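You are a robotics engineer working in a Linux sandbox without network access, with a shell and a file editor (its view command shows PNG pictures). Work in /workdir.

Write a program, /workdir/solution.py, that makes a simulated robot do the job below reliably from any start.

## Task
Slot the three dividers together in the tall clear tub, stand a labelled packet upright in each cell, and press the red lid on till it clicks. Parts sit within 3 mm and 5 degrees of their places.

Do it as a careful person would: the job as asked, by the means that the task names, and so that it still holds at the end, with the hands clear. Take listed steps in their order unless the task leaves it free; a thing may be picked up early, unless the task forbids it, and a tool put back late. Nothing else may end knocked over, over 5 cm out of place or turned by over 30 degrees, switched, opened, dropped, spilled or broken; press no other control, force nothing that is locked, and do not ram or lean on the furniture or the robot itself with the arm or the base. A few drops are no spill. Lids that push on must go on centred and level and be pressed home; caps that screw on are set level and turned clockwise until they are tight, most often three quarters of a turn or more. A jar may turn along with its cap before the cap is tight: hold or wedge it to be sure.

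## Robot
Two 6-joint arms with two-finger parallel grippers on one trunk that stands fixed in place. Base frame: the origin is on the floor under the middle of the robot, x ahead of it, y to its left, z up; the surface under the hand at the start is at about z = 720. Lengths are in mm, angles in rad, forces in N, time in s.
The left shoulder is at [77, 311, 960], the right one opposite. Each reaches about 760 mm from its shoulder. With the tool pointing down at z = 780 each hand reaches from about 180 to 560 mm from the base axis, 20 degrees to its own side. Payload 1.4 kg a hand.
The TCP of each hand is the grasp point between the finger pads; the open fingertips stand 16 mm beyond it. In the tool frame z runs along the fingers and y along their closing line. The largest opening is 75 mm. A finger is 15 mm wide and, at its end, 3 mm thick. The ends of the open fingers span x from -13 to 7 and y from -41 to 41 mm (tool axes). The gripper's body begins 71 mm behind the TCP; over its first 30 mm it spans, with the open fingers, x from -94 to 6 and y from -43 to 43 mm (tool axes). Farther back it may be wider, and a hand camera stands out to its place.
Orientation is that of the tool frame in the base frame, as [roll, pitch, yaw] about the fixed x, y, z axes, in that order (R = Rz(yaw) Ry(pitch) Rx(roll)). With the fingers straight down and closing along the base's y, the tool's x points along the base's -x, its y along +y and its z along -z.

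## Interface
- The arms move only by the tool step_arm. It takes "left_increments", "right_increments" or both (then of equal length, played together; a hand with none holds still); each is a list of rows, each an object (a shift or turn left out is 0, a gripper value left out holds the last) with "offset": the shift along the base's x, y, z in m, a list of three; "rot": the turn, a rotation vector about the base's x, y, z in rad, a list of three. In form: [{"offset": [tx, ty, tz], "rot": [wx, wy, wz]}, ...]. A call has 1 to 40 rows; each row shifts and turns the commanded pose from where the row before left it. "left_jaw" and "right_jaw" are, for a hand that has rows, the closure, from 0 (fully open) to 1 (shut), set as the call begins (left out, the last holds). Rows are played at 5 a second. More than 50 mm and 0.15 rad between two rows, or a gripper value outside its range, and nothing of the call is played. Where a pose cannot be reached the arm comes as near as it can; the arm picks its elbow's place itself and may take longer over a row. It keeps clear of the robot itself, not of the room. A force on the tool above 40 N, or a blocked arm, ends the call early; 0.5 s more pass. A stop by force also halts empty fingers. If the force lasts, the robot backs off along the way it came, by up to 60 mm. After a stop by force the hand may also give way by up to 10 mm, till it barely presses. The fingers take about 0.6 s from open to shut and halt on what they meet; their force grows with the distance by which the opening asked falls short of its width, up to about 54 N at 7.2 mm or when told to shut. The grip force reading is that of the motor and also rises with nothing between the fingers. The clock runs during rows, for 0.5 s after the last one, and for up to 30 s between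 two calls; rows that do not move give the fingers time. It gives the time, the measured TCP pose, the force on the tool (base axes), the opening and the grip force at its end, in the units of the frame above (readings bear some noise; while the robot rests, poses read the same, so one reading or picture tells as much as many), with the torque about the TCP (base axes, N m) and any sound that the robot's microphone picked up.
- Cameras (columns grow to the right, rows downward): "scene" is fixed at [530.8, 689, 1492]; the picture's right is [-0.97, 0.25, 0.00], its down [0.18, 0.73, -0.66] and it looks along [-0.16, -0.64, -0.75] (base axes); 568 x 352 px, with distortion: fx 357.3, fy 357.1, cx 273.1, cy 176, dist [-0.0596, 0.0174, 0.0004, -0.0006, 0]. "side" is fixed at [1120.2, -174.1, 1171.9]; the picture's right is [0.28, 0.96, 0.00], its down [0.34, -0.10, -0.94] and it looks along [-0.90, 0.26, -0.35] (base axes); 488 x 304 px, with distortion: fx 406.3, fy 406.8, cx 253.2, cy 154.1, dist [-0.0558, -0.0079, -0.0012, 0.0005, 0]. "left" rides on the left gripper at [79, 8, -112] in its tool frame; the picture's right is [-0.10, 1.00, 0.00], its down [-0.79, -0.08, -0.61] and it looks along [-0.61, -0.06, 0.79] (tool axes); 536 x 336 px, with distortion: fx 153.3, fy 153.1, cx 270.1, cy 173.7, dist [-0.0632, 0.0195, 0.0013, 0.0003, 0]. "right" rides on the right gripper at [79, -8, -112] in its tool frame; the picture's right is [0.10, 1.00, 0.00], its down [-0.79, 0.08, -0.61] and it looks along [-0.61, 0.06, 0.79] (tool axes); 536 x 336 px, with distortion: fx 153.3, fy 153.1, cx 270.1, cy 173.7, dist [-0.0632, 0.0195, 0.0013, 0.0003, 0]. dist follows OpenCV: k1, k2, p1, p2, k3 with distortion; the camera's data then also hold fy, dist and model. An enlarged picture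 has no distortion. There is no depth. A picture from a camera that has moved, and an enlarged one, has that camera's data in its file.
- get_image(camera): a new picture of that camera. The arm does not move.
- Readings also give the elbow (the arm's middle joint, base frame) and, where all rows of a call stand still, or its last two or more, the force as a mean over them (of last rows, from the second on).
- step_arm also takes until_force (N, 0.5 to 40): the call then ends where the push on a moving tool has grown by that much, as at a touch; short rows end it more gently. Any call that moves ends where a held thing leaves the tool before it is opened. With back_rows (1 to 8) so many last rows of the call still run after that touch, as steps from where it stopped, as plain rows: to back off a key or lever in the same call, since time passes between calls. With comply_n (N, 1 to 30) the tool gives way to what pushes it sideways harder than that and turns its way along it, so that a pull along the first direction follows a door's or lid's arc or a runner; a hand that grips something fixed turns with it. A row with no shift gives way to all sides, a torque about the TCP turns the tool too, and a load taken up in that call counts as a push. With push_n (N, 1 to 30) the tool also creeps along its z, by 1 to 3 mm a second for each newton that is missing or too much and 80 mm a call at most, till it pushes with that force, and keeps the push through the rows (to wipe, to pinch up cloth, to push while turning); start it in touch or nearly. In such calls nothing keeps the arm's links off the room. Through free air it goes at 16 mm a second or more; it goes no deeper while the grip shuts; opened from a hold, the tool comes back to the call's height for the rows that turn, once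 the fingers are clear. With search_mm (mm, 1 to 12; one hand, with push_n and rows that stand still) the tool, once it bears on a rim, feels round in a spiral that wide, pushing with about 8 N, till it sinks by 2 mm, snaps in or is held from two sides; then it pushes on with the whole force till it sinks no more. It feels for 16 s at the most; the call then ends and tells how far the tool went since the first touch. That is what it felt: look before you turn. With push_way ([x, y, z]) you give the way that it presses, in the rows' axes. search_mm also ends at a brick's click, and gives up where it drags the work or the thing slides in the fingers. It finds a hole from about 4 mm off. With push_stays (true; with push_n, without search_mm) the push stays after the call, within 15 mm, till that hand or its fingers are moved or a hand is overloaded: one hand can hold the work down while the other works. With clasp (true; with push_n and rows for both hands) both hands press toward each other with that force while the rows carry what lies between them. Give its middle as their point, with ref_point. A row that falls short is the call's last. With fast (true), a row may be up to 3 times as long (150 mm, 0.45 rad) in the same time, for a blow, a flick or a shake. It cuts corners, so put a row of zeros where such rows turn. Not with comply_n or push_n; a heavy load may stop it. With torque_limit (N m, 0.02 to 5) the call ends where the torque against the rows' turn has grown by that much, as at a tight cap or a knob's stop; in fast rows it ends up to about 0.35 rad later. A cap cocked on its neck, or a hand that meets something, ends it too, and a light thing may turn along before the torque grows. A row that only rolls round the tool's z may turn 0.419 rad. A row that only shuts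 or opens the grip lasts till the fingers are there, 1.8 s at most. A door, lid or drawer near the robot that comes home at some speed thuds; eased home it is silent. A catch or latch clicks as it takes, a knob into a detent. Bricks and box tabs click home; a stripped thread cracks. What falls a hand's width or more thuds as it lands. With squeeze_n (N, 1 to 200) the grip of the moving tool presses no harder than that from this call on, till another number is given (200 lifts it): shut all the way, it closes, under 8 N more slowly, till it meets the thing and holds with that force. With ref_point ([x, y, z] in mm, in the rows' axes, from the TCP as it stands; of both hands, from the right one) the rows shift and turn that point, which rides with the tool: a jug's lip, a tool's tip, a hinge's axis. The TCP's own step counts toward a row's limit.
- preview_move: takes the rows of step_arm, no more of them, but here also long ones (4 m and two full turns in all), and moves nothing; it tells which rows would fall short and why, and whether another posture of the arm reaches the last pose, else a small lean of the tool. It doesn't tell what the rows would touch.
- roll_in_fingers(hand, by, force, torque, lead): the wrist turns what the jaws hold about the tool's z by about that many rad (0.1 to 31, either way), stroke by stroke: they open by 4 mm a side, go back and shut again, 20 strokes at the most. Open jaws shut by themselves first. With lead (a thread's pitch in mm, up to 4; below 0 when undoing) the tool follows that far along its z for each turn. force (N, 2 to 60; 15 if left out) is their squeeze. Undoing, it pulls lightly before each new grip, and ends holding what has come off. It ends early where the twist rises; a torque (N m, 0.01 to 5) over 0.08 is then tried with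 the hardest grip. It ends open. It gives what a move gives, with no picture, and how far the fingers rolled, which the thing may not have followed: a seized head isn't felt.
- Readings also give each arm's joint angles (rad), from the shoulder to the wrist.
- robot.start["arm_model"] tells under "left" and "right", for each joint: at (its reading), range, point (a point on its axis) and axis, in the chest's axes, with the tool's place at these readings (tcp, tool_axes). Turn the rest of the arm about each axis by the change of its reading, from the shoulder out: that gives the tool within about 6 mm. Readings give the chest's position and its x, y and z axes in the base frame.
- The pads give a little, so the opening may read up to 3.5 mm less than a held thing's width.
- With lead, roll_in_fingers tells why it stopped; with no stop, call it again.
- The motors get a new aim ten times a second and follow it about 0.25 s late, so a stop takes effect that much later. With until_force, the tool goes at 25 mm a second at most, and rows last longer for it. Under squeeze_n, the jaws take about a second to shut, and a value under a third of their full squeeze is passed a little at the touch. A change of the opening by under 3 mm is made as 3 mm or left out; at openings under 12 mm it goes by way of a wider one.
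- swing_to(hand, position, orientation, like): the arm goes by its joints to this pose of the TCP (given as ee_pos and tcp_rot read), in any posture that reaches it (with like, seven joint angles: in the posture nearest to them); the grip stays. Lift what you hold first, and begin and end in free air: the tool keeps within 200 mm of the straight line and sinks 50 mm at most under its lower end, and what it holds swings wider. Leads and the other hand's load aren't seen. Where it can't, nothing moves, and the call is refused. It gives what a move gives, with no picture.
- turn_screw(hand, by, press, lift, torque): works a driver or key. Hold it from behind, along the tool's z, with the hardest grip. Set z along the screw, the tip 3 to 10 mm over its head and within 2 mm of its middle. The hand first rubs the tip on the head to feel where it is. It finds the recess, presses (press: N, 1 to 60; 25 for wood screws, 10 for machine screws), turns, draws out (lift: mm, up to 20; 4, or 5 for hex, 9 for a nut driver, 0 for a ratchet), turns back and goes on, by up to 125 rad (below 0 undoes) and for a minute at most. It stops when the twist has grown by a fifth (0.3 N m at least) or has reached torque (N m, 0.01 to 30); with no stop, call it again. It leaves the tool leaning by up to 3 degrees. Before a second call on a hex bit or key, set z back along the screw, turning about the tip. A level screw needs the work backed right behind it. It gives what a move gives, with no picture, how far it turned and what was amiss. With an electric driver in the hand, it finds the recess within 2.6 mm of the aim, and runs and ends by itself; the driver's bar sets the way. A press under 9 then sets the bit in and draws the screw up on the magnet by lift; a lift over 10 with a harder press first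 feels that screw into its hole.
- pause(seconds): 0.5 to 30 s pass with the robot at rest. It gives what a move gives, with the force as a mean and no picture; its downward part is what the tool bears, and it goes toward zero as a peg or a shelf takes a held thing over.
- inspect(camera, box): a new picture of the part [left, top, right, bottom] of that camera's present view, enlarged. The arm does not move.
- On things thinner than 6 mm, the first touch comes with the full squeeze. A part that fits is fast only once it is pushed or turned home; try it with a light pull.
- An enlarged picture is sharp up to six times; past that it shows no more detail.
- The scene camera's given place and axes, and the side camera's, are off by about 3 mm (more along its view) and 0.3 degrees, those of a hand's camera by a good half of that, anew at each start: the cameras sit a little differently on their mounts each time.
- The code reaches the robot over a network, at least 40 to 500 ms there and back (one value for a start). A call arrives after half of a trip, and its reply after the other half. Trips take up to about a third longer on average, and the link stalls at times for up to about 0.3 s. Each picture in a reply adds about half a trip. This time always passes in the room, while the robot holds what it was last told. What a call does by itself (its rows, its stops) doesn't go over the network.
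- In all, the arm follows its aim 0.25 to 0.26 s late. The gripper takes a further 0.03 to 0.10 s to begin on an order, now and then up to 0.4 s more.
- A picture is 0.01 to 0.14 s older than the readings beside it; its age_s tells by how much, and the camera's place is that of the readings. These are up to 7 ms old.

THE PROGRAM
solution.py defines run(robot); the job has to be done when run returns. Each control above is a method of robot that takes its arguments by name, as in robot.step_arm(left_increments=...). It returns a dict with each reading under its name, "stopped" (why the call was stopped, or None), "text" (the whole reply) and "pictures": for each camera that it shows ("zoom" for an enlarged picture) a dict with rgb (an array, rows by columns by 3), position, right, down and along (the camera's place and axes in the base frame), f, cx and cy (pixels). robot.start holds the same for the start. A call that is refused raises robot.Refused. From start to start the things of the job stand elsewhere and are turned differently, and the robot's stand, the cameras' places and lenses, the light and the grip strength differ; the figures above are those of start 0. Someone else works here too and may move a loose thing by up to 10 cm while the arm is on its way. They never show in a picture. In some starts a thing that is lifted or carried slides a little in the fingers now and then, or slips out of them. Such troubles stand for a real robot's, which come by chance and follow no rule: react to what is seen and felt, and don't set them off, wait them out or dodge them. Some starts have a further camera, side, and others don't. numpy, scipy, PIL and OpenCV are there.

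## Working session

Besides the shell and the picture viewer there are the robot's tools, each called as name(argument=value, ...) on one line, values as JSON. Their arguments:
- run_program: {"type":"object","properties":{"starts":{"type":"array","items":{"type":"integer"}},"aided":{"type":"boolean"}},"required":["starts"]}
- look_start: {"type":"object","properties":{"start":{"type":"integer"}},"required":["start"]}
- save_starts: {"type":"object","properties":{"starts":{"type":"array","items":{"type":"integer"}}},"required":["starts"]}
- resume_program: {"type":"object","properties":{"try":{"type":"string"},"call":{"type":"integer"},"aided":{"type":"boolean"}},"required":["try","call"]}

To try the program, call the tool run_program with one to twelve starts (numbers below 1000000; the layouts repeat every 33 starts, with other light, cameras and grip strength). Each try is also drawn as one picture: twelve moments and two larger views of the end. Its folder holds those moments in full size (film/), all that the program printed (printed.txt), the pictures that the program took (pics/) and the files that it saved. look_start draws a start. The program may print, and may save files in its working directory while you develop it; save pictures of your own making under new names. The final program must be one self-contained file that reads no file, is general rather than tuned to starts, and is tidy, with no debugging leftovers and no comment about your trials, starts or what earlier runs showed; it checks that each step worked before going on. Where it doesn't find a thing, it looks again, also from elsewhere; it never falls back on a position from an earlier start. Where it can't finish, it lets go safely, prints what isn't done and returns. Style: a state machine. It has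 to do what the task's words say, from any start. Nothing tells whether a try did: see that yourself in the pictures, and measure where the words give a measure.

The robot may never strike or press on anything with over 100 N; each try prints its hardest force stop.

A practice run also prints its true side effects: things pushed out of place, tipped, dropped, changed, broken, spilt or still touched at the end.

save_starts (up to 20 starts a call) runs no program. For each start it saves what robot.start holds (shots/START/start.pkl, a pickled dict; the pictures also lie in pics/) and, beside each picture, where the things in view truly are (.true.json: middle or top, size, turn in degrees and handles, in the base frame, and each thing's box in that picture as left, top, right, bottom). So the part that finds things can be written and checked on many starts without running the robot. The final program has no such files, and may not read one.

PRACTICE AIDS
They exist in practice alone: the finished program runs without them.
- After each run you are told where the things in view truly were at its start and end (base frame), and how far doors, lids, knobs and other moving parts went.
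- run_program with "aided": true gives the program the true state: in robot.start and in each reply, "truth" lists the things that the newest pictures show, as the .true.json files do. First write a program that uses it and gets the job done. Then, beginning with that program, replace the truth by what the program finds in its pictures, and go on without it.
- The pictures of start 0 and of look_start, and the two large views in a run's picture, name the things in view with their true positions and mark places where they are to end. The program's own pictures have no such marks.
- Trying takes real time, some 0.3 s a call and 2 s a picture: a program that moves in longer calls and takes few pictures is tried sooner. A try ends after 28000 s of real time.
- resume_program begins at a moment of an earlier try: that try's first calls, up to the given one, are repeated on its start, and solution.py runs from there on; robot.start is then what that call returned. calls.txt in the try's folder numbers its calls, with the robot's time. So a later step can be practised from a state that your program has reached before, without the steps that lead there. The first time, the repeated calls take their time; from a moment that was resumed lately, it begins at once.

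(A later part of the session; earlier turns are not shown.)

View /workdir/v.png

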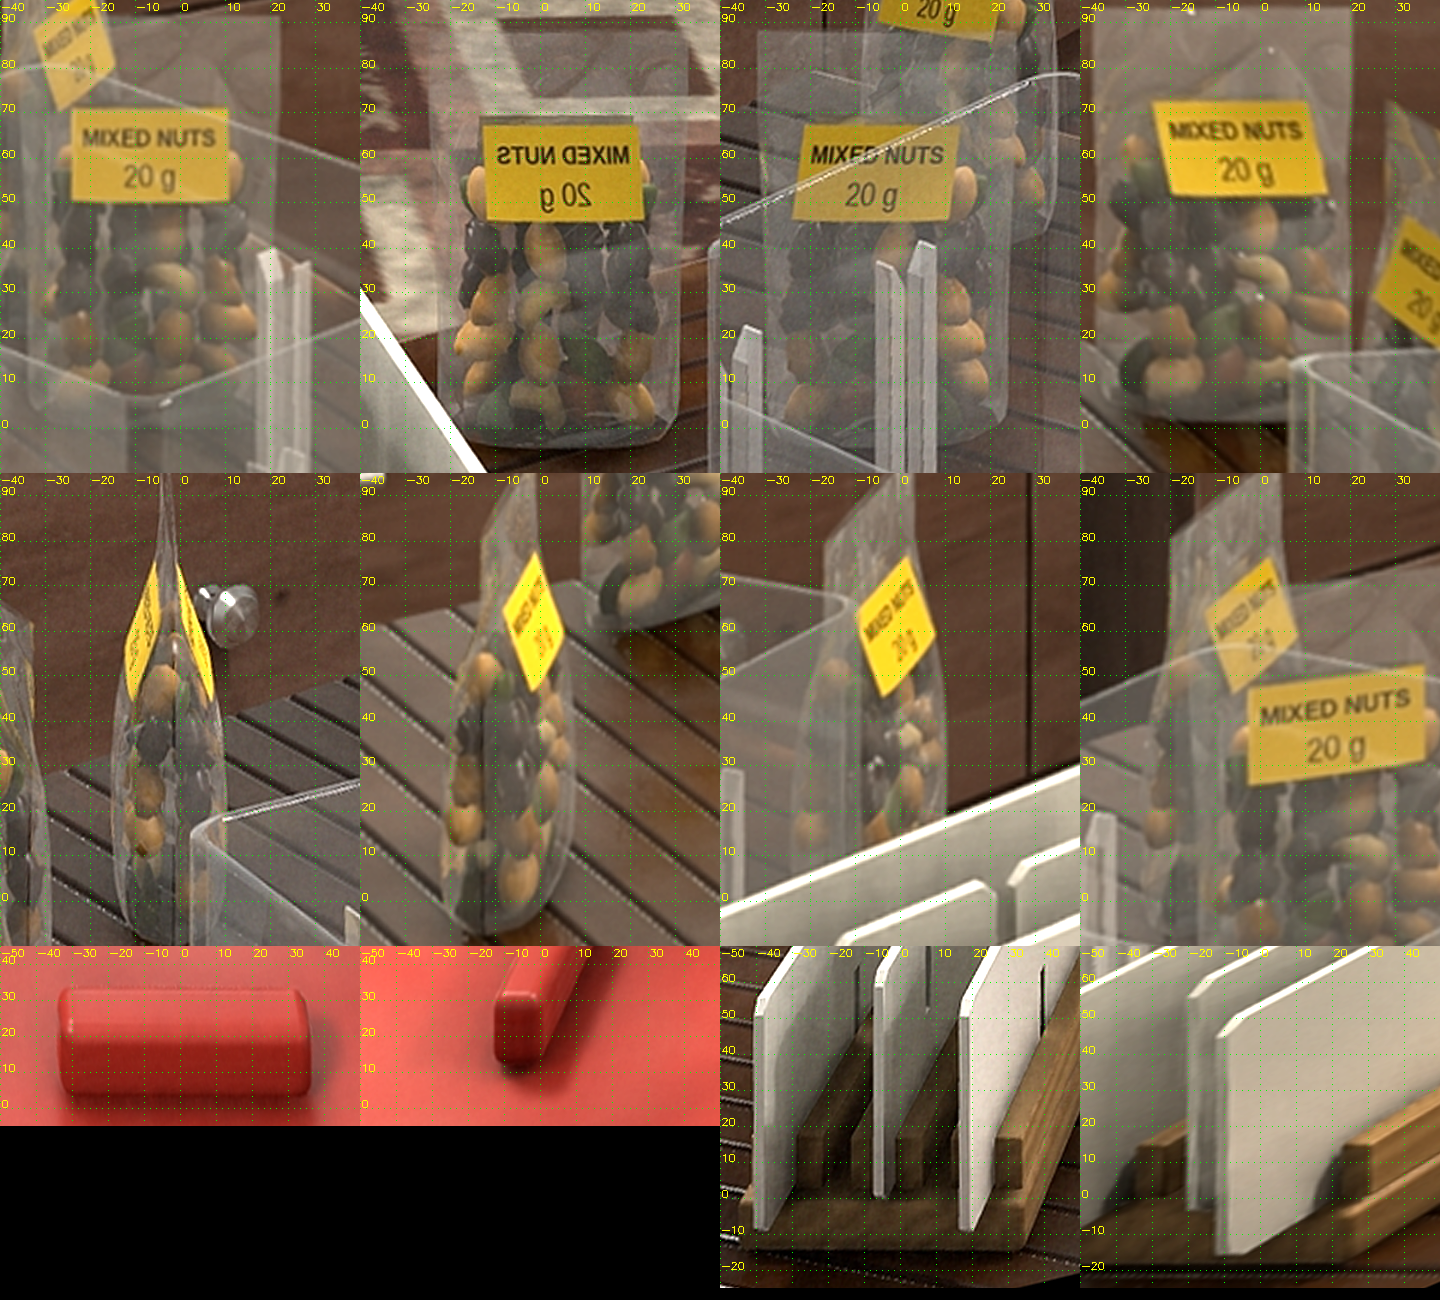

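```bash
cd /workdir && ls && ls src dev runs && cat src/a_base.py src/b_vision.py src/d_kin.py
```

```text
cal.pkl
cal2.pkl
dev
lay.png
lay.py
m0.png
m1.png
m2.png
mont.py
pics
runs
shots
solution.py
src
start0
summ.py
summ.txt
t1.py
t10.py
t2.py
t3.py
t4.py
t5.py
t6.py
t7.py
t8.py
t9.py
tile.py
v.png
dev:
dbg.py
exp0.py
exp1.py
kin0.py

runs:
003_start4
004_start2
005_start2
005_start21
005_start4
006_start4
007_start4
008_start2
009_start3
009_start8

src:
a_base.py
b_vision.py
d_kin.py
import math
from itertools import product

import cv2
import numpy as np
from scipy.spatial import ConvexHull
from scipy.spatial.transform import Rotation

# ---------------------------------------------------------------- rigid motions (mm, rad)

DEG = math.pi / 180


def rot(vector):
    return cv2.Rodrigues(np.array(vector, float))[0]


def rotvec(R):
    return Rotation.from_matrix(R).as_rotvec()


def pose(R, p):
    T = np.eye(4)
    T[:3, :3], T[:3, 3] = R, p
    return T


def shift(x=0.0, y=0.0, z=0.0):
    return pose(np.eye(3), (x, y, z))


def turn(x=0.0, y=0.0, z=0.0):
    return pose(rot((x, y, z)), (0, 0, 0))


def inv(T):
    return pose(T[:3, :3].T, -T[:3, :3].T @ T[:3, 3])


def apply(T, points):
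    return np.asarray(points, float) @ T[:3, :3].T + T[:3, 3]


def twist(T):
    return np.r_[rotvec(T[:3, :3]), T[:3, 3]]


def untwist(x):
    return pose(rot(x[:3]), x[3:])


def yaw_of(T):
    return math.atan2(T[1, 0], T[0, 0])


def tilt_of(T):
    return math.acos(np.clip(T[2, 2], -1, 1))


def upright(x, y, z, yaw):
    return shift(x, y, z) @ turn(z=yaw)


def norm(v):
    return np.linalg.norm(v, axis=-1)


def wrap(angle, period=2 * math.pi):
    return (angle + period / 2) % period - period / 2


# ---------------------------------------------------------------- outlines of known shapes in pictures

class Solid:
    """A convex body, for sight lines and clearances."""

    def __init__(self, points):
        hull = ConvexHull(np.array(points, float))
        self.points = hull.points[hull.vertices]
        self.planes = np.unique(np.round(hull.equations, 5), axis=0)

    def gap(self, points):
        return (points @ self.planes[:, :3].T + self.planes[:, 3]).max(-1)

    def hides(self, eye, points, margin):
        a = self.planes[:, :3] @ eye + self.planes[:, 3] - margin
        b = (points - eye) @ self.planes[:, :3].T + 1e-9
        t = -a / b
        return np.where(b < 0, t, 0).max(1).clip(0) < np.where(b > 0, t, 1).min(1).clip(None, 1)


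def box(x, y, z):
    return Solid(list(product(x, y, z)))


def loft(rings, step):
    """Edges of the body through rings of corners, each counter-clockwise as seen from the next.

    Each row is a short piece of edge: middle, half its run, and the normals of its two faces.
    """
    rings = np.array(rings, float)
    along = np.roll(rings, -1, 1) - rings
    sides = np.cross(along[:-1] + along[1:], np.diff(rings, axis=0))
    cap = np.cross(rings[0], np.roll(rings[0], -1, 0)).sum(0) * np.ones_like(rings[:1])
    faces = np.concatenate([-cap, sides, cap])
    faces /= norm(faces)[..., None]
    rows = []
    for k, i in product(range(len(rings)), range(rings.shape[1])):
        edges = [(along[k, i], faces[k, i], faces[k + 1, i])]
        if k + 1 < len(rings):
            run = rings[k + 1, i] - rings[k, i]
            if np.cross(faces[k + 1, i - 1], faces[k + 1, i]) @ run > 0:
                edges.append((run, faces[k + 1, i - 1], faces[k + 1, i]))
        for run, first, second in edges:
            n = max(1, round(norm(run) / step))
            rows += [[rings[k, i] + run * (j + 0.5) / n, run / (2 * n), first, second] for j in range(n)]
    return np.array(rows)


def rounded(length, width, radius, z):
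    angles = np.arange(4)[:, None] * math.pi / 2 + np.linspace(0, math.pi / 2, 4)
    signs = np.array([[1, 1], [-1, 1], [-1, -1], [1, -1]])
    return [(sx * (length / 2 - radius) + radius * math.cos(a), sy * (width / 2 - radius) + radius * math.sin(a), z)
            for (sx, sy), arc in zip(signs, angles) for a in arc]


def plate(outline, thickness, step):
    """Edges of an upright plate whose (x, z) outline runs counter-clockwise."""
    return loft([[(x, y, z) for x, z in outline] for y in (thickness / 2, -thickness / 2)], step)


def moved(T, edges):
    edges = edges @ T[:3, :3].T
    edges[:, 0] += T[:3, 3]
    return edges


class Shape:
    """A part: its edges, the colour channel in which it is brighter than its ground, and its bulk."""

    def __init__(self, edges, channel, contrast, solids, opaque=None):
        self.edges = np.concatenate(edges)
        self.channel, self.contrast = channel, contrast
        self.solids, self.opaque = solids, solids if opaque is None else opaque
        self.corners = np.concatenate([s.points for s in solids])


class View:
    """One picture with its lens."""

    def __init__(self, picture):
        self.rgb = np.asarray(picture["rgb"])
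        self.height, self.width = self.rgb.shape[:2]
        axes = np.array([picture["right"], picture["down"], picture["along"]]).T
        self.given = pose(Rotation.from_matrix(axes).as_matrix(), picture["position"])
        self.f = np.array([picture["f"], picture.get("fy", picture["f"])], float)
        self.centre = np.array([picture["cx"], picture["cy"]], float) - PIXEL_ORIGIN
        self.dist = np.array(picture.get("dist", np.zeros(5)), float)
        self.cache = {}

    def pixels(self, points):
        """Pixels of points given in the camera's frame."""
        xy = points[..., :2] / np.maximum(points[..., 2:], 1.0)
        if self.dist.any():
            k1, k2, p1, p2, k3 = self.dist
            x, y = xy[..., 0], xy[..., 1]
            r = np.minimum(x * x + y * y, 2 * (self.width / self.f[0] / 2) ** 2)
            gain = 1 + r * (k1 + r * (k2 + r * k3))
            xy = np.stack([x * gain + 2 * p1 * x * y + p2 * (r + 2 * x * x),
                           y * gain + 2 * p2 * x * y + p1 * (r + 2 * y * y)], -1)
        return xy * self.f + self.centre

    def rays(self, pixels):
        lens = np.array([[self.f[0], 0, self.centre[0]], [0, self.f[1], self.centre[1]], [0, 0, 1]])
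        xy = cv2.undistortPoints(np.array(pixels, float).reshape(-1, 1, 2), lens, self.dist)[:, 0]
        return np.c_[xy, np.ones(len(xy))]

    def inside(self, pixels, border=3):
        return ((pixels > border) & (pixels < [self.width - 1 - border, self.height - 1 - border])).all(-1)

    def channel(self, name):
        if name not in self.cache:
            r, g, b = cv2.split(cv2.GaussianBlur(self.rgb.astype(np.float32), (0, 0), 0.7))
            self.cache[name] = {"pale": lambda: 0.45 * g + 0.55 * b,
                                "red": lambda: r - np.maximum(g, b),
                                "yellow": lambda: np.minimum(r, g) - b}[name]()
        return self.cache[name]

    def sample(self, name, pixels):
        flat = pixels.reshape(len(pixels), -1, 2).astype(np.float32)
        values = cv2.remap(self.channel(name), flat, None, cv2.INTER_LINEAR, borderMode=cv2.BORDER_REPLICATE)
        return values.reshape(pixels.shape[:-1])

    def responses(self, shape, reach):
        """For 24 directions, how clearly the channel falls that way within reach of each pixel."""
        key = (shape.channel, shape.contrast, reach)
        if key not in self.cache:
            y, x = np.mgrid[-8:9, -8:9]
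            maps = []
            for a in np.arange(12) * math.pi / 12:
                across, along = x * math.cos(a) + y * math.sin(a), y * math.cos(a) - x * math.sin(a)
                kernel = -across * np.exp(-across ** 2 / 1.6 - along ** 2 / 24)
                maps.append(cv2.filter2D(self.channel(shape.channel), -1, kernel / kernel.clip(0).sum()))
            maps = np.array(maps + [-m for m in maps])
            maps = (maps / shape.contrast).clip(0, 1) * (maps > 0.8 * maps.max(0))
            disc = cv2.getStructuringElement(cv2.MORPH_ELLIPSE, (2 * reach + 1,) * 2)
            self.cache[key] = np.array([cv2.blur(cv2.dilate(m, disc), (reach | 1,) * 2) for m in maps])
        return self.cache[key]


class Frame:
    """A pose that a fit may change; spread (deg, mm, own axes) tells how far, None not at all."""

    def __init__(self, T, spread=None):
        self.T, self.prior = T.copy(), T.copy()
        self.stiffness = self.covariance = None
        if spread is not None:
            sigma = np.repeat(spread, 6 // len(spread)) * np.repeat([DEG, 1], 3)
            self.stiffness = np.diag(1 / np.maximum(sigma, 1e-5) ** 2)


def chain(frames):
    T = np.eye(4)
    for frame in frames:
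        T = T @ frame.T
    return T


class Sighting:
    """A shape in a view; camera, body and what may hide it are each placed by a chain of frames."""

    def __init__(self, view, camera, shape, body, screens=()):
        self.view, self.camera, self.shape, self.body = view, camera, shape, body
        self.screens = list(screens)
        self.count, self.support = 0, 0.0

    def outline(self):
        """The pieces of outline in sight: place, pixel, half run and outward normal in the picture."""
        C, B = chain(self.camera), chain(self.body)
        middle, half, first, second = moved(inv(C) @ B, self.shape.edges).transpose(1, 0, 2)
        keep = ((first * middle).sum(1) * (second * middle).sum(1) < 0) & (middle[:, 2] > 15)
        middle, half, out = middle[keep], half[keep], (first + second)[keep]
        pixel = self.view.pixels(middle)
        run = (self.view.pixels(middle + half) - self.view.pixels(middle - half)) / 2
        normal = run[:, ::-1] * [1, -1] / (norm(run)[:, None] + 1e-9)
        normal *= np.sign(((self.view.pixels(middle + 0.1 * out) - pixel) * normal).sum(1))[:, None]
        keep = self.view.inside(pixel) & (norm(run) > 0.6)
        place = apply(C, middle)
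        for solids, frames, margin in [(self.shape.opaque, self.body, -0.3)] + self.screens:
            S = inv(chain(frames))
            eye, points = apply(S, C[:3, 3]), apply(S, place)
            for solid in solids:
                keep &= ~solid.hides(eye, points, margin)
        return place[keep], pixel[keep], run[keep], normal[keep]

    def measure(self, reach):
        """Looks across the outline for edges: place, pixel gradient, offset (px) and weight of each."""
        place, pixel, run, normal = self.outline()
        self.count, self.support = len(place), 0.0
        if not self.count:
            return place, place, np.zeros(0), np.zeros(0)
        C = chain(self.camera)
        local = apply(inv(C), place)
        gradient = np.stack([((self.view.pixels(local + 0.1 * axis) - pixel) * normal).sum(1) / 0.1
                             for axis in C[:3, :3]], 1)
        steps = np.arange(-math.ceil(2 * reach) - 2, math.ceil(2 * reach) + 2.1, 0.5)
        grid = (pixel[:, None, None] + steps[:, None, None] * normal[:, None, None]
                + np.linspace(-0.85, 0.85, 7)[:, None] * run[:, None, None])
        profile = self.view.sample(self.shape.channel, grid)
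        falls = profile[:, :-4] - profile[:, 4:]
        fall, steps = falls.mean(2) - 0.5 * falls.std(2), steps[3:-3]
        before, here, after = fall[:, :-2], fall[:, 1:-1], fall[:, 2:]
        clear = np.where((here >= before) & (here > after), here.clip(0) / self.shape.contrast, 0) ** 2
        clear = clear / (clear + 0.3)
        best = np.arange(len(place)), (clear * np.exp(-0.5 * (steps / reach) ** 2)).argmax(1)
        bend = np.minimum(before[best] - 2 * here[best] + after[best], -1e-6)
        offset = steps[best[1]] + (0.25 * (before[best] - after[best]) / bend).clip(-0.25, 0.25)
        length = (norm(run) / 4).clip(0, 1)
        self.support = float((length * clear[best] * np.exp(-0.5 * (offset / 1.5) ** 2)).sum() / length.sum())
        return place, gradient, offset, length * clear[best] / (1 + (offset / reach) ** 2) ** 2


def fit(sightings, reaches=(6, 4, 3, 2, 1.5, 1.5, 1.2)):
    """Moves the free frames until the outlines lie on edges, searching reaches pixels wide in turn."""
    free = list(dict.fromkeys(f for s in sightings for f in s.camera + s.body if f.stiffness is not None))
    span = {frame: slice(6 * i, 6 * i + 6) for i, frame in enumerate(free)}
    for reach in reaches:
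        A, b = np.zeros((6 * len(free),) * 2), np.zeros(6 * len(free))
        for frame, s in span.items():
            A[s, s], b[s] = frame.stiffness, frame.stiffness @ twist(inv(frame.T) @ frame.prior)
        rows, offsets, weights = [], [], []
        for sighting in sightings:
            place, gradient, offset, weight = sighting.measure(reach)
            J = np.zeros((len(place), len(b)))
            for sign, frames in ((-1, sighting.camera), (1, sighting.body)):
                for k, frame in enumerate(frames):
                    if frame in span:
                        F = chain(frames[:k + 1])
                        g = gradient @ F[:3, :3]
                        J[:, span[frame]] += sign * np.c_[np.cross(apply(inv(F), place), g), g]
            rows.append(J)
            offsets.append(offset)
            weights.append(weight / max(1.0, reach / 2) ** 2)
        J, offset, weight = np.concatenate(rows), np.concatenate(offsets), np.concatenate(weights)
        w = weight
        for _ in range(4):
            covariance = np.linalg.inv(A + (J.T * w) @ J)
            step = covariance @ (b + (J.T * w) @ offset)
            w = weight / (1 + ((offset - J @ step) / (0.5 * reach)) ** 2)
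        for frame, s in span.items():
            frame.T, frame.covariance = frame.T @ untwist(step[s]), covariance[s, s]
    for sighting in sightings:
        sighting.measure(reaches[-1])


def direction_bins(normal):
    return np.round(np.arctan2(normal[:, 1], normal[:, 0]) / (math.pi / 12)).astype(int) % 24


def scores(sighting, motions, reach):
    """How well the outline lies on edges after each of many small motions of the body in the world."""
    place, _, run, normal = sighting.outline()
    if not len(place):
        return np.zeros(len(motions))
    every = 1 + len(place) // 150
    place, run, normal = place[::every], run[::every], normal[::every]
    view, M = sighting.view, (inv(chain(sighting.camera)) @ motions).astype(np.float32)
    pixel = view.pixels(place.astype(np.float32) @ M[:, :3, :3].transpose(0, 2, 1) + M[:, None, :3, 3])
    u, v = np.rint(pixel.clip(0, [view.width - 1, view.height - 1])).astype(int).transpose(2, 0, 1)
    value = np.where(view.inside(pixel), view.responses(sighting.shape, reach)[direction_bins(normal), v, u], 0.2)
    length = (norm(run) / 4).clip(0, 1)
    return value @ length / length.sum()


# ---------------------------------------------------------------- arm geometry

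JOINTS = [0, 1, 3, 4, 5, 6]
DOWN = pose(np.diag([-1.0, 1.0, -1.0]), (0, 0, 0))


class Linkage:
    """Forward and inverse kinematics of one arm, from the robot's own description."""

    def __init__(self, model, chest):
        self.zero = np.array(model["at"])[JOINTS]
        self.low, self.high = np.array(model["range"])[JOINTS].T
        self.points = p = np.array(model["point"])[JOINTS] + chest
        self.axes = np.array(model["axis"])[JOINTS]
        self.axes /= norm(self.axes)[:, None]
        self.tool = pose(Rotation.from_matrix(np.array(model["tool_axes"]).T).as_matrix(), model["tcp"] + chest)
        self.sense = round(self.axes[0, 2])
        self.base = np.r_[p[0, :2], p[1, 2]]
        self.shoulder, self.upper, self.fore = norm(p[1] - self.base), norm(p[2] - p[1]), norm(p[3] - p[2])
        self.straight = self.zero[2] - math.acos((p[2] - p[1]) @ (p[3] - p[2]) / (self.upper * self.fore))
        wrist = p[4] + self.axes[4] * ((p[5] - p[4]) @ self.axes[4])
        self.neck, self.wrist = norm(wrist - p[3]), apply(inv(self.tool), wrist)

    def forward(self, q):
        """The tool's pose, and each joint's axis and a point on it."""
        T, axes, points = np.eye(4), [], []
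        for axis, point, angle in zip(self.axes, self.points, q - self.zero):
            axes.append(T[:3, :3] @ axis)
            points.append(apply(T, point))
            R = rot(axis * angle)
            T = T @ pose(R, point - R @ point)
        return T @ self.tool, np.array(axes), np.array(points)

    def inverse(self, T):
        """Joint angles for poses (..., 4, 4); out of reach, the elbow comes out bent backward."""
        x, z = T[..., :3, 0], T[..., :3, 2]
        w = T[..., :3, :3] @ self.wrist + T[..., :3, 3] - self.base
        bearing = np.arctan2(w[..., 1], w[..., 0])
        c, s = np.cos(bearing), np.sin(bearing)
        dip = np.arctan2(z[..., 0] * c + z[..., 1] * s, z[..., 2]) % (2 * math.pi)
        out, up = norm(w[..., :2]) - self.shoulder - self.neck * np.sin(dip), w[..., 2] - self.neck * np.cos(dip)
        cosine = (out ** 2 + up ** 2 - self.upper ** 2 - self.fore ** 2) / (2 * self.upper * self.fore)
        bend = np.arccos(np.clip(cosine, -1, 1))
        lift = np.arctan2(out, up) - np.arctan2(self.fore * np.sin(bend), self.upper + self.fore * np.cos(bend))
        elbow = bend + self.straight
        sway = math.pi / 2 - self.sense * np.arcsin(np.clip(z[..., 1] * c - z[..., 0] * s, -1, 1))
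        inward = np.stack([c * np.cos(dip), s * np.cos(dip), -np.sin(dip)], -1)
        roll = self.sense * np.arctan2((np.cross(inward, x) * z).sum(-1), (inward * x).sum(-1))
        return np.stack([self.sense * bearing, lift, elbow - np.maximum(cosine - 1, 0), dip - lift - elbow,
                         sway, roll], -1)


def read_pose(reply, side):
    return pose(Rotation.from_euler("xyz", reply[side + "_tcp_rot"]).as_matrix(), reply[side + "_ee_pos"])


def line(start, end, stride, swing):
    """Poses from start (left out) to end, at most stride mm and swing rad apart."""
    travel, angle = end[:3, 3] - start[:3, 3], rotvec(end[:3, :3] @ start[:3, :3].T)
    n = max(1, math.ceil(norm(travel) / stride), math.ceil(norm(angle) / swing))
    return np.array([pose(rot(angle * k / n) @ start[:3, :3], start[:3, 3] + travel * k / n) for k in range(1, n + 1)])
```

```bash
cd /workdir && cat dev/exp1.py dev/dbg.py t4.py t6.py lay.py tile.py t3.py
```

```text
import pickle
np.set_printoptions(precision=1,suppress=True,linewidth=200)
class A:
    def __init__(s,robot,side,log):
        s.robot,s.side,s.log=robot,side,log
        s.k=Linkage(robot.start['arm_model'][side],np.round(robot.start['chest position']))
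        s.q=s.k.inverse(read_pose(robot.start,side));s.aim=s.q.copy()
        s.lead=np.array([[6,20,13,9,11,10],[-6,-20,-18,-9,-11,-10]])*1e-3
    def play(s,Q,**k):
        T=[s.k.forward(q)[0] for q in [s.aim,*Q]]
        rows=[{'offset':((b[:3,3]-a[:3,3])/1000).tolist(),'rot':rotvec(b[:3,:3]@a[:3,:3].T).tolist()} for a,b in zip(T,T[1:])]
        r=s.robot.step_arm(**{s.side+'_increments':rows},**k);s.aim=np.array(Q[-1]);q0=s.q
        s.q=s.k.inverse(read_pose(r,s.side));s.log.append((s.side,q0,np.array(Q),s.q,r));s.r=r
        if r['stopped']: print('STOP',r['stopped'])
        return r
    def follow(s,Q,still=0,dead=.001,**k):
        Q=np.array(Q);d=np.diff(np.r_[[s.q],Q],axis=0)
        L=np.where(d>dead,s.lead[0],np.where(d<-dead,s.lead[1],s.lead.mean(0)))
        return s.play([s.q+L[0],*(Q+L),*[Q[-1]+L[-1]]*still],**k)
    def to(s,T,**k):
        q=s.k.inverse(T);n=int(np.abs(q-s.q).sum()/.09)+1;n=min(n,36)
        return s.follow(np.linspace(s.q,q,n+1)[1:],**k)
import pickle,sys,time
from tile import tile
np.set_printoptions(precision=2,suppress=True,linewidth=200)
def draw(sightings,sc=1.0,gain=1.4,text=''):
    im=cv2.resize(np.clip(sightings[0].view.rgb[...,::-1]*gain,0,255).astype(np.uint8),None,fx=sc,fy=sc,interpolation=cv2.INTER_CUBIC)
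    for s in sightings:
        _,px,run,n=s.outline();_,_,off,w=s.measure(1.2)
        for p,r,o,ww in zip(px,run,off,w):
            l=min(1,np.linalg.norm(r)/4)
            a,b=[tuple(np.rint(((p+k*r+.5)*sc-.5)*16).astype(int).tolist()) for k in(-.3,.3)]
            cv2.line(im,a,b,(0,255,0) if ww/l>.3 else (255,0,255),1,cv2.LINE_AA,4)
    cv2.putText(im,text+' '+' '.join('%.2f'%s.support for s in sightings),(3,14),0,.45,(0,255,255))
    return im
from scipy.spatial import cKDTree
def calib_dims(build,D,obs,keys,iters=5,reach=1.5,sig=1.0):
    """obs: list of sightings with a single free frame each"""
    D=dict(D);D0=dict(D)
    for it in range(iters):
        S=build(**D);dE=[]
        for k in keys:
            e=build(**dict(D,**{k:D[k]+1e-4})).edges
            dE.append((e[:,0]-S.edges[:,0])/1e-4 if len(e)==len(S.edges) else S.edges[:,0]*0)
        dE=np.array(dE);tree=cKDTree(S.edges[:,0]);A=np.eye(len(keys))/sig**2;b=np.array([D0[k]-D[k] for k in keys])/sig**2
        for s in obs:
            s.shape=S;fit([s],(2.5,reach,reach));pl,g,o,w=s.measure(reach);B=chain(s.body)
            if len(pl)<6: continue
            idx=tree.query(apply(inv(B),pl))[1];Jd=(dE[:,idx]*(g@B[:3,:3])).sum(-1).T
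            f=[f for f in s.camera+s.body if f.stiffness is not None][0];gl=g@f.T[:3,:3]
            Jp=np.c_[np.cross(apply(inv(f.T),pl),gl),gl]*(-1 if f in s.camera else 1)
            Ci=np.linalg.inv((Jp.T*w)@Jp+f.stiffness);X=(Jd.T*w)@Jp
            A+=(Jd.T*w)@Jd-X@Ci@X.T;b+=(Jd.T*w)@o-X@Ci@((Jp.T*w)@o+f.stiffness@twist(inv(f.T)@f.prior))
        st=np.linalg.solve(A,b)
        for k,x in zip(keys,st): D[k]+=x
        print('%.3f'%np.mean([s.support for s in obs]),end=' ')
    print({k:round(float(D[k]),2) for k in keys},np.sqrt(np.diag(np.linalg.inv(A))))
    return D
for f in('src/a_base.py','src/b_vision.py','dev/dbg.py'): exec(open(f).read())
PIXEL_ORIGIN=0.5
D0=dict(L=146,W=120,r=8,H=99.7,Lb=146,Wb=120,fil=3.7,gap=4.6,rw=3,rd=5,rh=79,ch=5,cy=19.5,wall=3,top=2)
def tub(L,W,r,H,Lb,Wb,fil,gap,rw,rd,rh,ch,cy,wall,top):
    E=[loft([rounded(Lb-2*top,Wb-2*top,r-top,0),rounded(Lb,Wb,r,fil),rounded(L,W,r,H)],7)]
    a,b=gap/2,gap/2+rw
    rib=plate([(a,3),(b,3),(b,rh),(a,rh-ch)],rd,7)
    R=[];rib=rib[rib[:,0,2]>4]
    for T in [shift(0,s*(60-wall-rd/2)) for s in(1,-1)]+[shift(s*(73-wall-rd/2),t*cy)@turn(z=math.pi/2) for s in(1,-1) for t in(1,-1)]:
        for M in(T,T@turn(z=math.pi)): E+=[moved(M,rib)];R+=[Solid(apply(M,[(x,y,z) for x,z in[(a,3),(b,3),(b,rh),(a,rh-ch)] for y in(-rd/2,rd/2)]))]
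    return Shape(E,'pale',8,[box((-73,73),(-60,60),(0,100))],R)
def read_pose(r,h): return pose(Rotation.from_euler('xyz',r[h+'_tcp_rot']).as_matrix(),r[h+'_ee_pos'])
def search(s,cam):
    C=cam.T.copy();c=apply(inv(C),apply(chain(s.body),[0,0,60]))
    st=5/s.view.f[0]
    g=np.arange(-.16,.16,st);rv=np.array([(a,b,0) for a in g for b in g])
    M=np.tile(np.eye(4),(len(rv),1,1));M[:,:3,:3]=Rotation.from_rotvec(rv).as_matrix()
    cand=[]
    for roll in(-.09,-.06,-.03,0,.03,.06,.09):
        for d in(-.06,-.03,0,.03,.06):
            W=C@M@pose(rot(c/norm(c)*roll),c*d)@inv(C);sc=scores(s,W,4);k=sc.argmax();cand.append((sc[k],W[k]))
    cand.sort(key=lambda x:-x[0]);res=[]
    for sc,W in cand[:5]:
        cam.T=inv(W)@C;fit([s],(8,6,6,4,4,3,2,1.5,1.2));res.append((s.support,cam.T))
    cam.T=max(res,key=lambda x:x[0])[1];fit([s],(2,1.2))
if __name__=='__main__':
  T=tub(**D0);out=[];ims=[]
  for st in(2,4,21):
    log=pickle.load(open(f'runs/005_start{st}/log.pkl','rb'))
    t=[t for t in log[0][2]['truth'] if t['name']=='tall clear tub'][0];B=upright(*t['centre'][:2],720,t['yaw']*DEG)
    for n,k,r in log:
        if n=='inspect' and k['camera'] in('left','right'):
            h=k['camera'];v=View(r['pictures']['zoom']);cam=Frame(v.given,(6,20));s=Sighting(v,[cam],T,[Frame(B)])
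            search(s,cam);M=read_pose(k['last'],h);Tt=cam.T@inv(v.given)@M
            print(st,h,'%.2f'%s.support,s.count,rotvec(Tt[:3,:3]@M[:3,:3].T)/DEG,Tt[:3,3]-M[:3,3],np.sqrt(np.diag(cam.covariance))/np.repeat([DEG,1],3)) if st==2 else 0
            out.append(dict(st=st,h=h,pic=r['pictures']['zoom'],C=cam.T,B=B,M=M,last=k['last'],cmd=k['cmd'][h],sup=s.support))
            ims.append(draw([s]))
  pickle.dump(out,open('cal.pkl','wb'));print(np.array([o['sup'] for o in out]))
  cv2.imwrite('v.png',tile(ims[::16],3))
exec(open('t4.py').read().split("if __name__")[0])
from scipy.optimize import least_squares
out=pickle.load(open('cal2.pkl','rb'))
def frames(m,q):
    T=shift(z=960);ax=[];pt=[];Ts=[]
    for i,qq in zip([0,1,3,4,5,6],q):
        p=np.array(m['point'][i]);a=np.array(m['axis'][i]);a/=norm(a);R=rot(a*(qq-m['at'][i]))
        ax.append(T[:3,:3]@a);pt.append(apply(T,p));T=T@pose(R,p-R@p);Ts.append(T)
    return T@pose(Rotation.from_matrix(np.array(m['tool_axes']).T).as_matrix(),m['tcp']),np.array(ax),np.array(pt)
def grav(m,q):
    T,ax,pt=frames(m,q)
    com=[(1,1.5,(pt[1]+pt[2])/2),(2,1.0,(pt[2]+pt[3])/2),(3,.45,(pt[3]+pt[4])/2),(4,.4,pt[5]),(5,.8,apply(T,[-44,0,-95]))]
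    return np.array([sum(ax[j]@np.cross(c-pt[j],[0,0,-9.81e-3*ms]) for l,ms,c in com if l>=j) for j in range(6)])
for st in(2,4,21):
  m0=pickle.load(open(f'shots/{st}/start.pkl','rb'))['arm_model']
  for h in('right','left'):
    O=[o for o in out if o['st']==st and o['h']==h];m=m0[h]
    Q=[np.array(o['last'][h+'_joint angles'])[[0,1,3,4,5,6]] for o in O];G=[grav(m,q) for q in Q]
    log=pickle.load(open(f'runs/005_start{st}/log.pkl','rb'));steps=[r for n,k,r in log if n=='step_arm'];S=[]
    for o in O:
        i=[r['clock'] for r in steps].index(o['last']['clock']);S.append(np.clip((np.array(steps[i][h+'_joint angles'])-steps[i-1][h+'_joint angles'])[[0,1,3,4,5,6]]/.01,-1,1))
    def res(x,white=True):
        r=[]
        for o,q,g,sn in zip(O,Q,G,S):
            mount=inv(o['M'])@View(o['pic']).given
            Tt=upright(x[18],x[19],x[20],x[21]*DEG)@frames(m,q+x[:6]*DEG+x[6:12]*g*DEG+x[22:28]*sn*DEG+x[28:34]*np.tanh(g/.05)*DEG)[0]@inv(frames(m,q)[0])@o['M']
            mt=mount@untwist(np.r_[x[12:15]*DEG,x[15:18]])
            if white: r+=list(np.linalg.cholesky(np.linalg.inv(o['cov']*.3+np.diag([(.1*DEG)**2]*3+[.1]*3))).T@twist(inv(o['C'])@Tt@mt))
            else:
                Tm=o['C']@inv(mt);r.append(np.r_[rotvec(Tm[:3,:3]@Tt[:3,:3].T)/DEG,Tm[:3,3]-Tt[:3,3]])
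                _,ax,pt=frames(m,q);J=np.r_[ax.T/DEG,np.cross(ax,Tt[:3,3]-pt).T]*DEG;r[-1]=np.r_[r[-1],np.linalg.solve(J,r[-1])]
        return np.r_[r,x/sg] if white else np.array(r)
    for name,sg in(('bl',np.r_[[3]*6,[1]*6,[.2]*3,[2]*3,.5,.5,.3,.3,[.3]*6,[1e-3]*6]),('bl2',np.r_[[3]*6,[1]*6,[.2]*3,[2]*3,.5,.5,.3,.3,[.3]*6,[.3]*6]),):
        s=least_squares(res,np.zeros(34));print(st,h,name,'%.0f'%s.cost,res(s.x,False).std(0)[:6]);
        if name=='bl2':print('      ',s.x[:6],s.x[6:12],s.x[12:18],s.x[18:22],'\n      ',s.x[22:28],s.x[28:])
import json,pickle,glob,os,numpy as np,cv2
def things(s):
    th={}
    for f in glob.glob(f'shots/{s}/pics/*.true.json'):
        for t in json.load(open(f))['things']:
            th[(t['name'],tuple(t['centre']))]=t
    return list(th.values())
if __name__=='__main__':
  ims=[]
  for s in range(33):
    im=np.full((200,330,3),255,np.uint8)
    P=lambda x,y:(int(165-y*0.3),int(250-x*0.3))
    for t in things(s):
        if 'size' not in t: continue
        a=np.radians(t.get('yaw',0)); c=t['centre']; sx,sy=t['size'][:2]
        pts=[P(c[0]+np.cos(a)*u*sx/2-np.sin(a)*v*sy/2,c[1]+np.sin(a)*u*sx/2+np.cos(a)*v*sy/2) for u,v in[(1,1),(1,-1),(-1,-1),(-1,1)]]
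        n=t['name']
        col=(0,0,255) if 'red' in n else (0,160,200) if 'packet' in n else (255,0,0) if 'tall' in n else (0,128,0) if 'divider' in n else (150,150,150)
        cv2.polylines(im,[np.array(pts)],True,col,1,cv2.LINE_AA)
        if t['name']=='tall clear tub': print(s,t['centre'],t['yaw'],t['size'],t['foot_top_z'],sum('packet' in q['name'] for q in things(s)),set((q['name'],tuple(q['size'])) for q in things(s) if 'packet' in q['name']),[ (q['centre'],q['yaw']) for q in things(s) if 'short' in q['name'] or 'red' in q['name']])
    cv2.putText(im,str(s),(3,14),0,0.5,(0,0,0))
    cv2.line(im,P(200,0),P(800,0),(220,220,220));cv2.line(im,P(400,-500),P(400,500),(220,220,220))
    cv2.rectangle(im,(0,0),(329,199),(0,0,0))
    ims.append(im)
  ims+= [ims[0]*0]*2
  cv2.imwrite('lay.png',np.vstack([np.hstack(ims[i:i+5]) for i in range(0,35,5)]))
import sys,cv2,numpy as np
def tile(ims,n,sc=1):
    h=max(i.shape[0] for i in ims);w=max(i.shape[1] for i in ims)
    ims=[np.pad(i,((0,h-i.shape[0]),(0,w-i.shape[1]),(0,0))) for i in ims]
    while len(ims)%n: ims.append(ims[0]*0)
    o=np.vstack([np.hstack(ims[i:i+n]) for i in range(0,len(ims),n)])
    return cv2.resize(o,None,fx=sc,fy=sc,interpolation=cv2.INTER_AREA if sc<1 else cv2.INTER_CUBIC) if sc!=1 else o
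if __name__=='__main__':
    ims=[]
    for f in sys.argv[3:]:
        im=cv2.imread(f); cv2.putText(im,f.split('/')[-1][:-4],(3,14),0,0.5,(0,255,255)); ims.append(im)
    cv2.imwrite('/workdir/v.png',tile(ims,int(sys.argv[1]),float(sys.argv[2])))
exec(open('t2.py').read().split("if __name__")[0])
import cv2
from tile import tile
def rect(p,T,O,U,V,ur,vr,s=8,gain=1.8,grid=10):
    u=np.arange(ur[0],ur[1],1/s);v=np.arange(vr[1],vr[0],-1/s)
    X=O+u[None,:,None]*U+v[:,None,None]*V
    uv=project(p,T,X).astype(np.float32)
    im=cv2.remap(p['rgb'][...,::-1].copy(),uv[...,0],uv[...,1],cv2.INTER_CUBIC)
    im=np.clip(im*gain,0,255).astype(np.uint8)
    for a in range(int(np.ceil(ur[0]/grid))*grid,int(ur[1]),grid):
        x=int(round((a-ur[0])*s));im[::6,x]=(0,255,0);cv2.putText(im,str(a),(x+1,10),0,.35,(0,255,255))
    for a in range(int(np.ceil(vr[0]/grid))*grid+grid*(vr[0]%grid==0),int(vr[1]),grid):
        y=int(round((vr[1]-a)*s));im[y,::6]=(0,255,0);cv2.putText(im,str(a),(1,y-1),0,.35,(0,255,255))
    return im
if __name__=='__main__':
    log=pickle.load(open('runs/005_start4/log.pkl','rb'))
    Z=[(k,r) for n,k,r in log if n=='inspect']
    tr={t['name']:t for t in log[0][2]['truth']}
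    def F(n): 
        t=tr[n];return pose(rv([0,0,np.radians(t['yaw'])]),[*t['centre'][:2],t['foot_top_z'][0]])
    B=F('tall clear tub');ims=[]
    p=Z[0][1]['pictures']['zoom']
    ims.append(rect(p,camT(p),B[:3,3]+B[:3,0]*68,B[:3,1],B[:3,2],(-65,65),(-10,110),5))
    p=Z[4][1]['pictures']['zoom']
    ims.append(rect(p,camT(p),B[:3,3]+B[:3,1]*55,B[:3,0],B[:3,2],(-80,80),(-10,110),5))
    B=F('short divider')
    p=Z[5][1]['pictures']['zoom']
    ims.append(rect(p,camT(p),B[:3,3]+B[:3,1]*1.5,B[:3,0],B[:3,2],(-80,80),(30,80),5,1.2))
    ims.append(rect(p,camT(p),B[:3,3]+B[:3,1]*29.5,B[:3,0],B[:3,2],(-80,80),(-20,75),5,1.2))
    cv2.imwrite('v.png',tile(ims,2))
```

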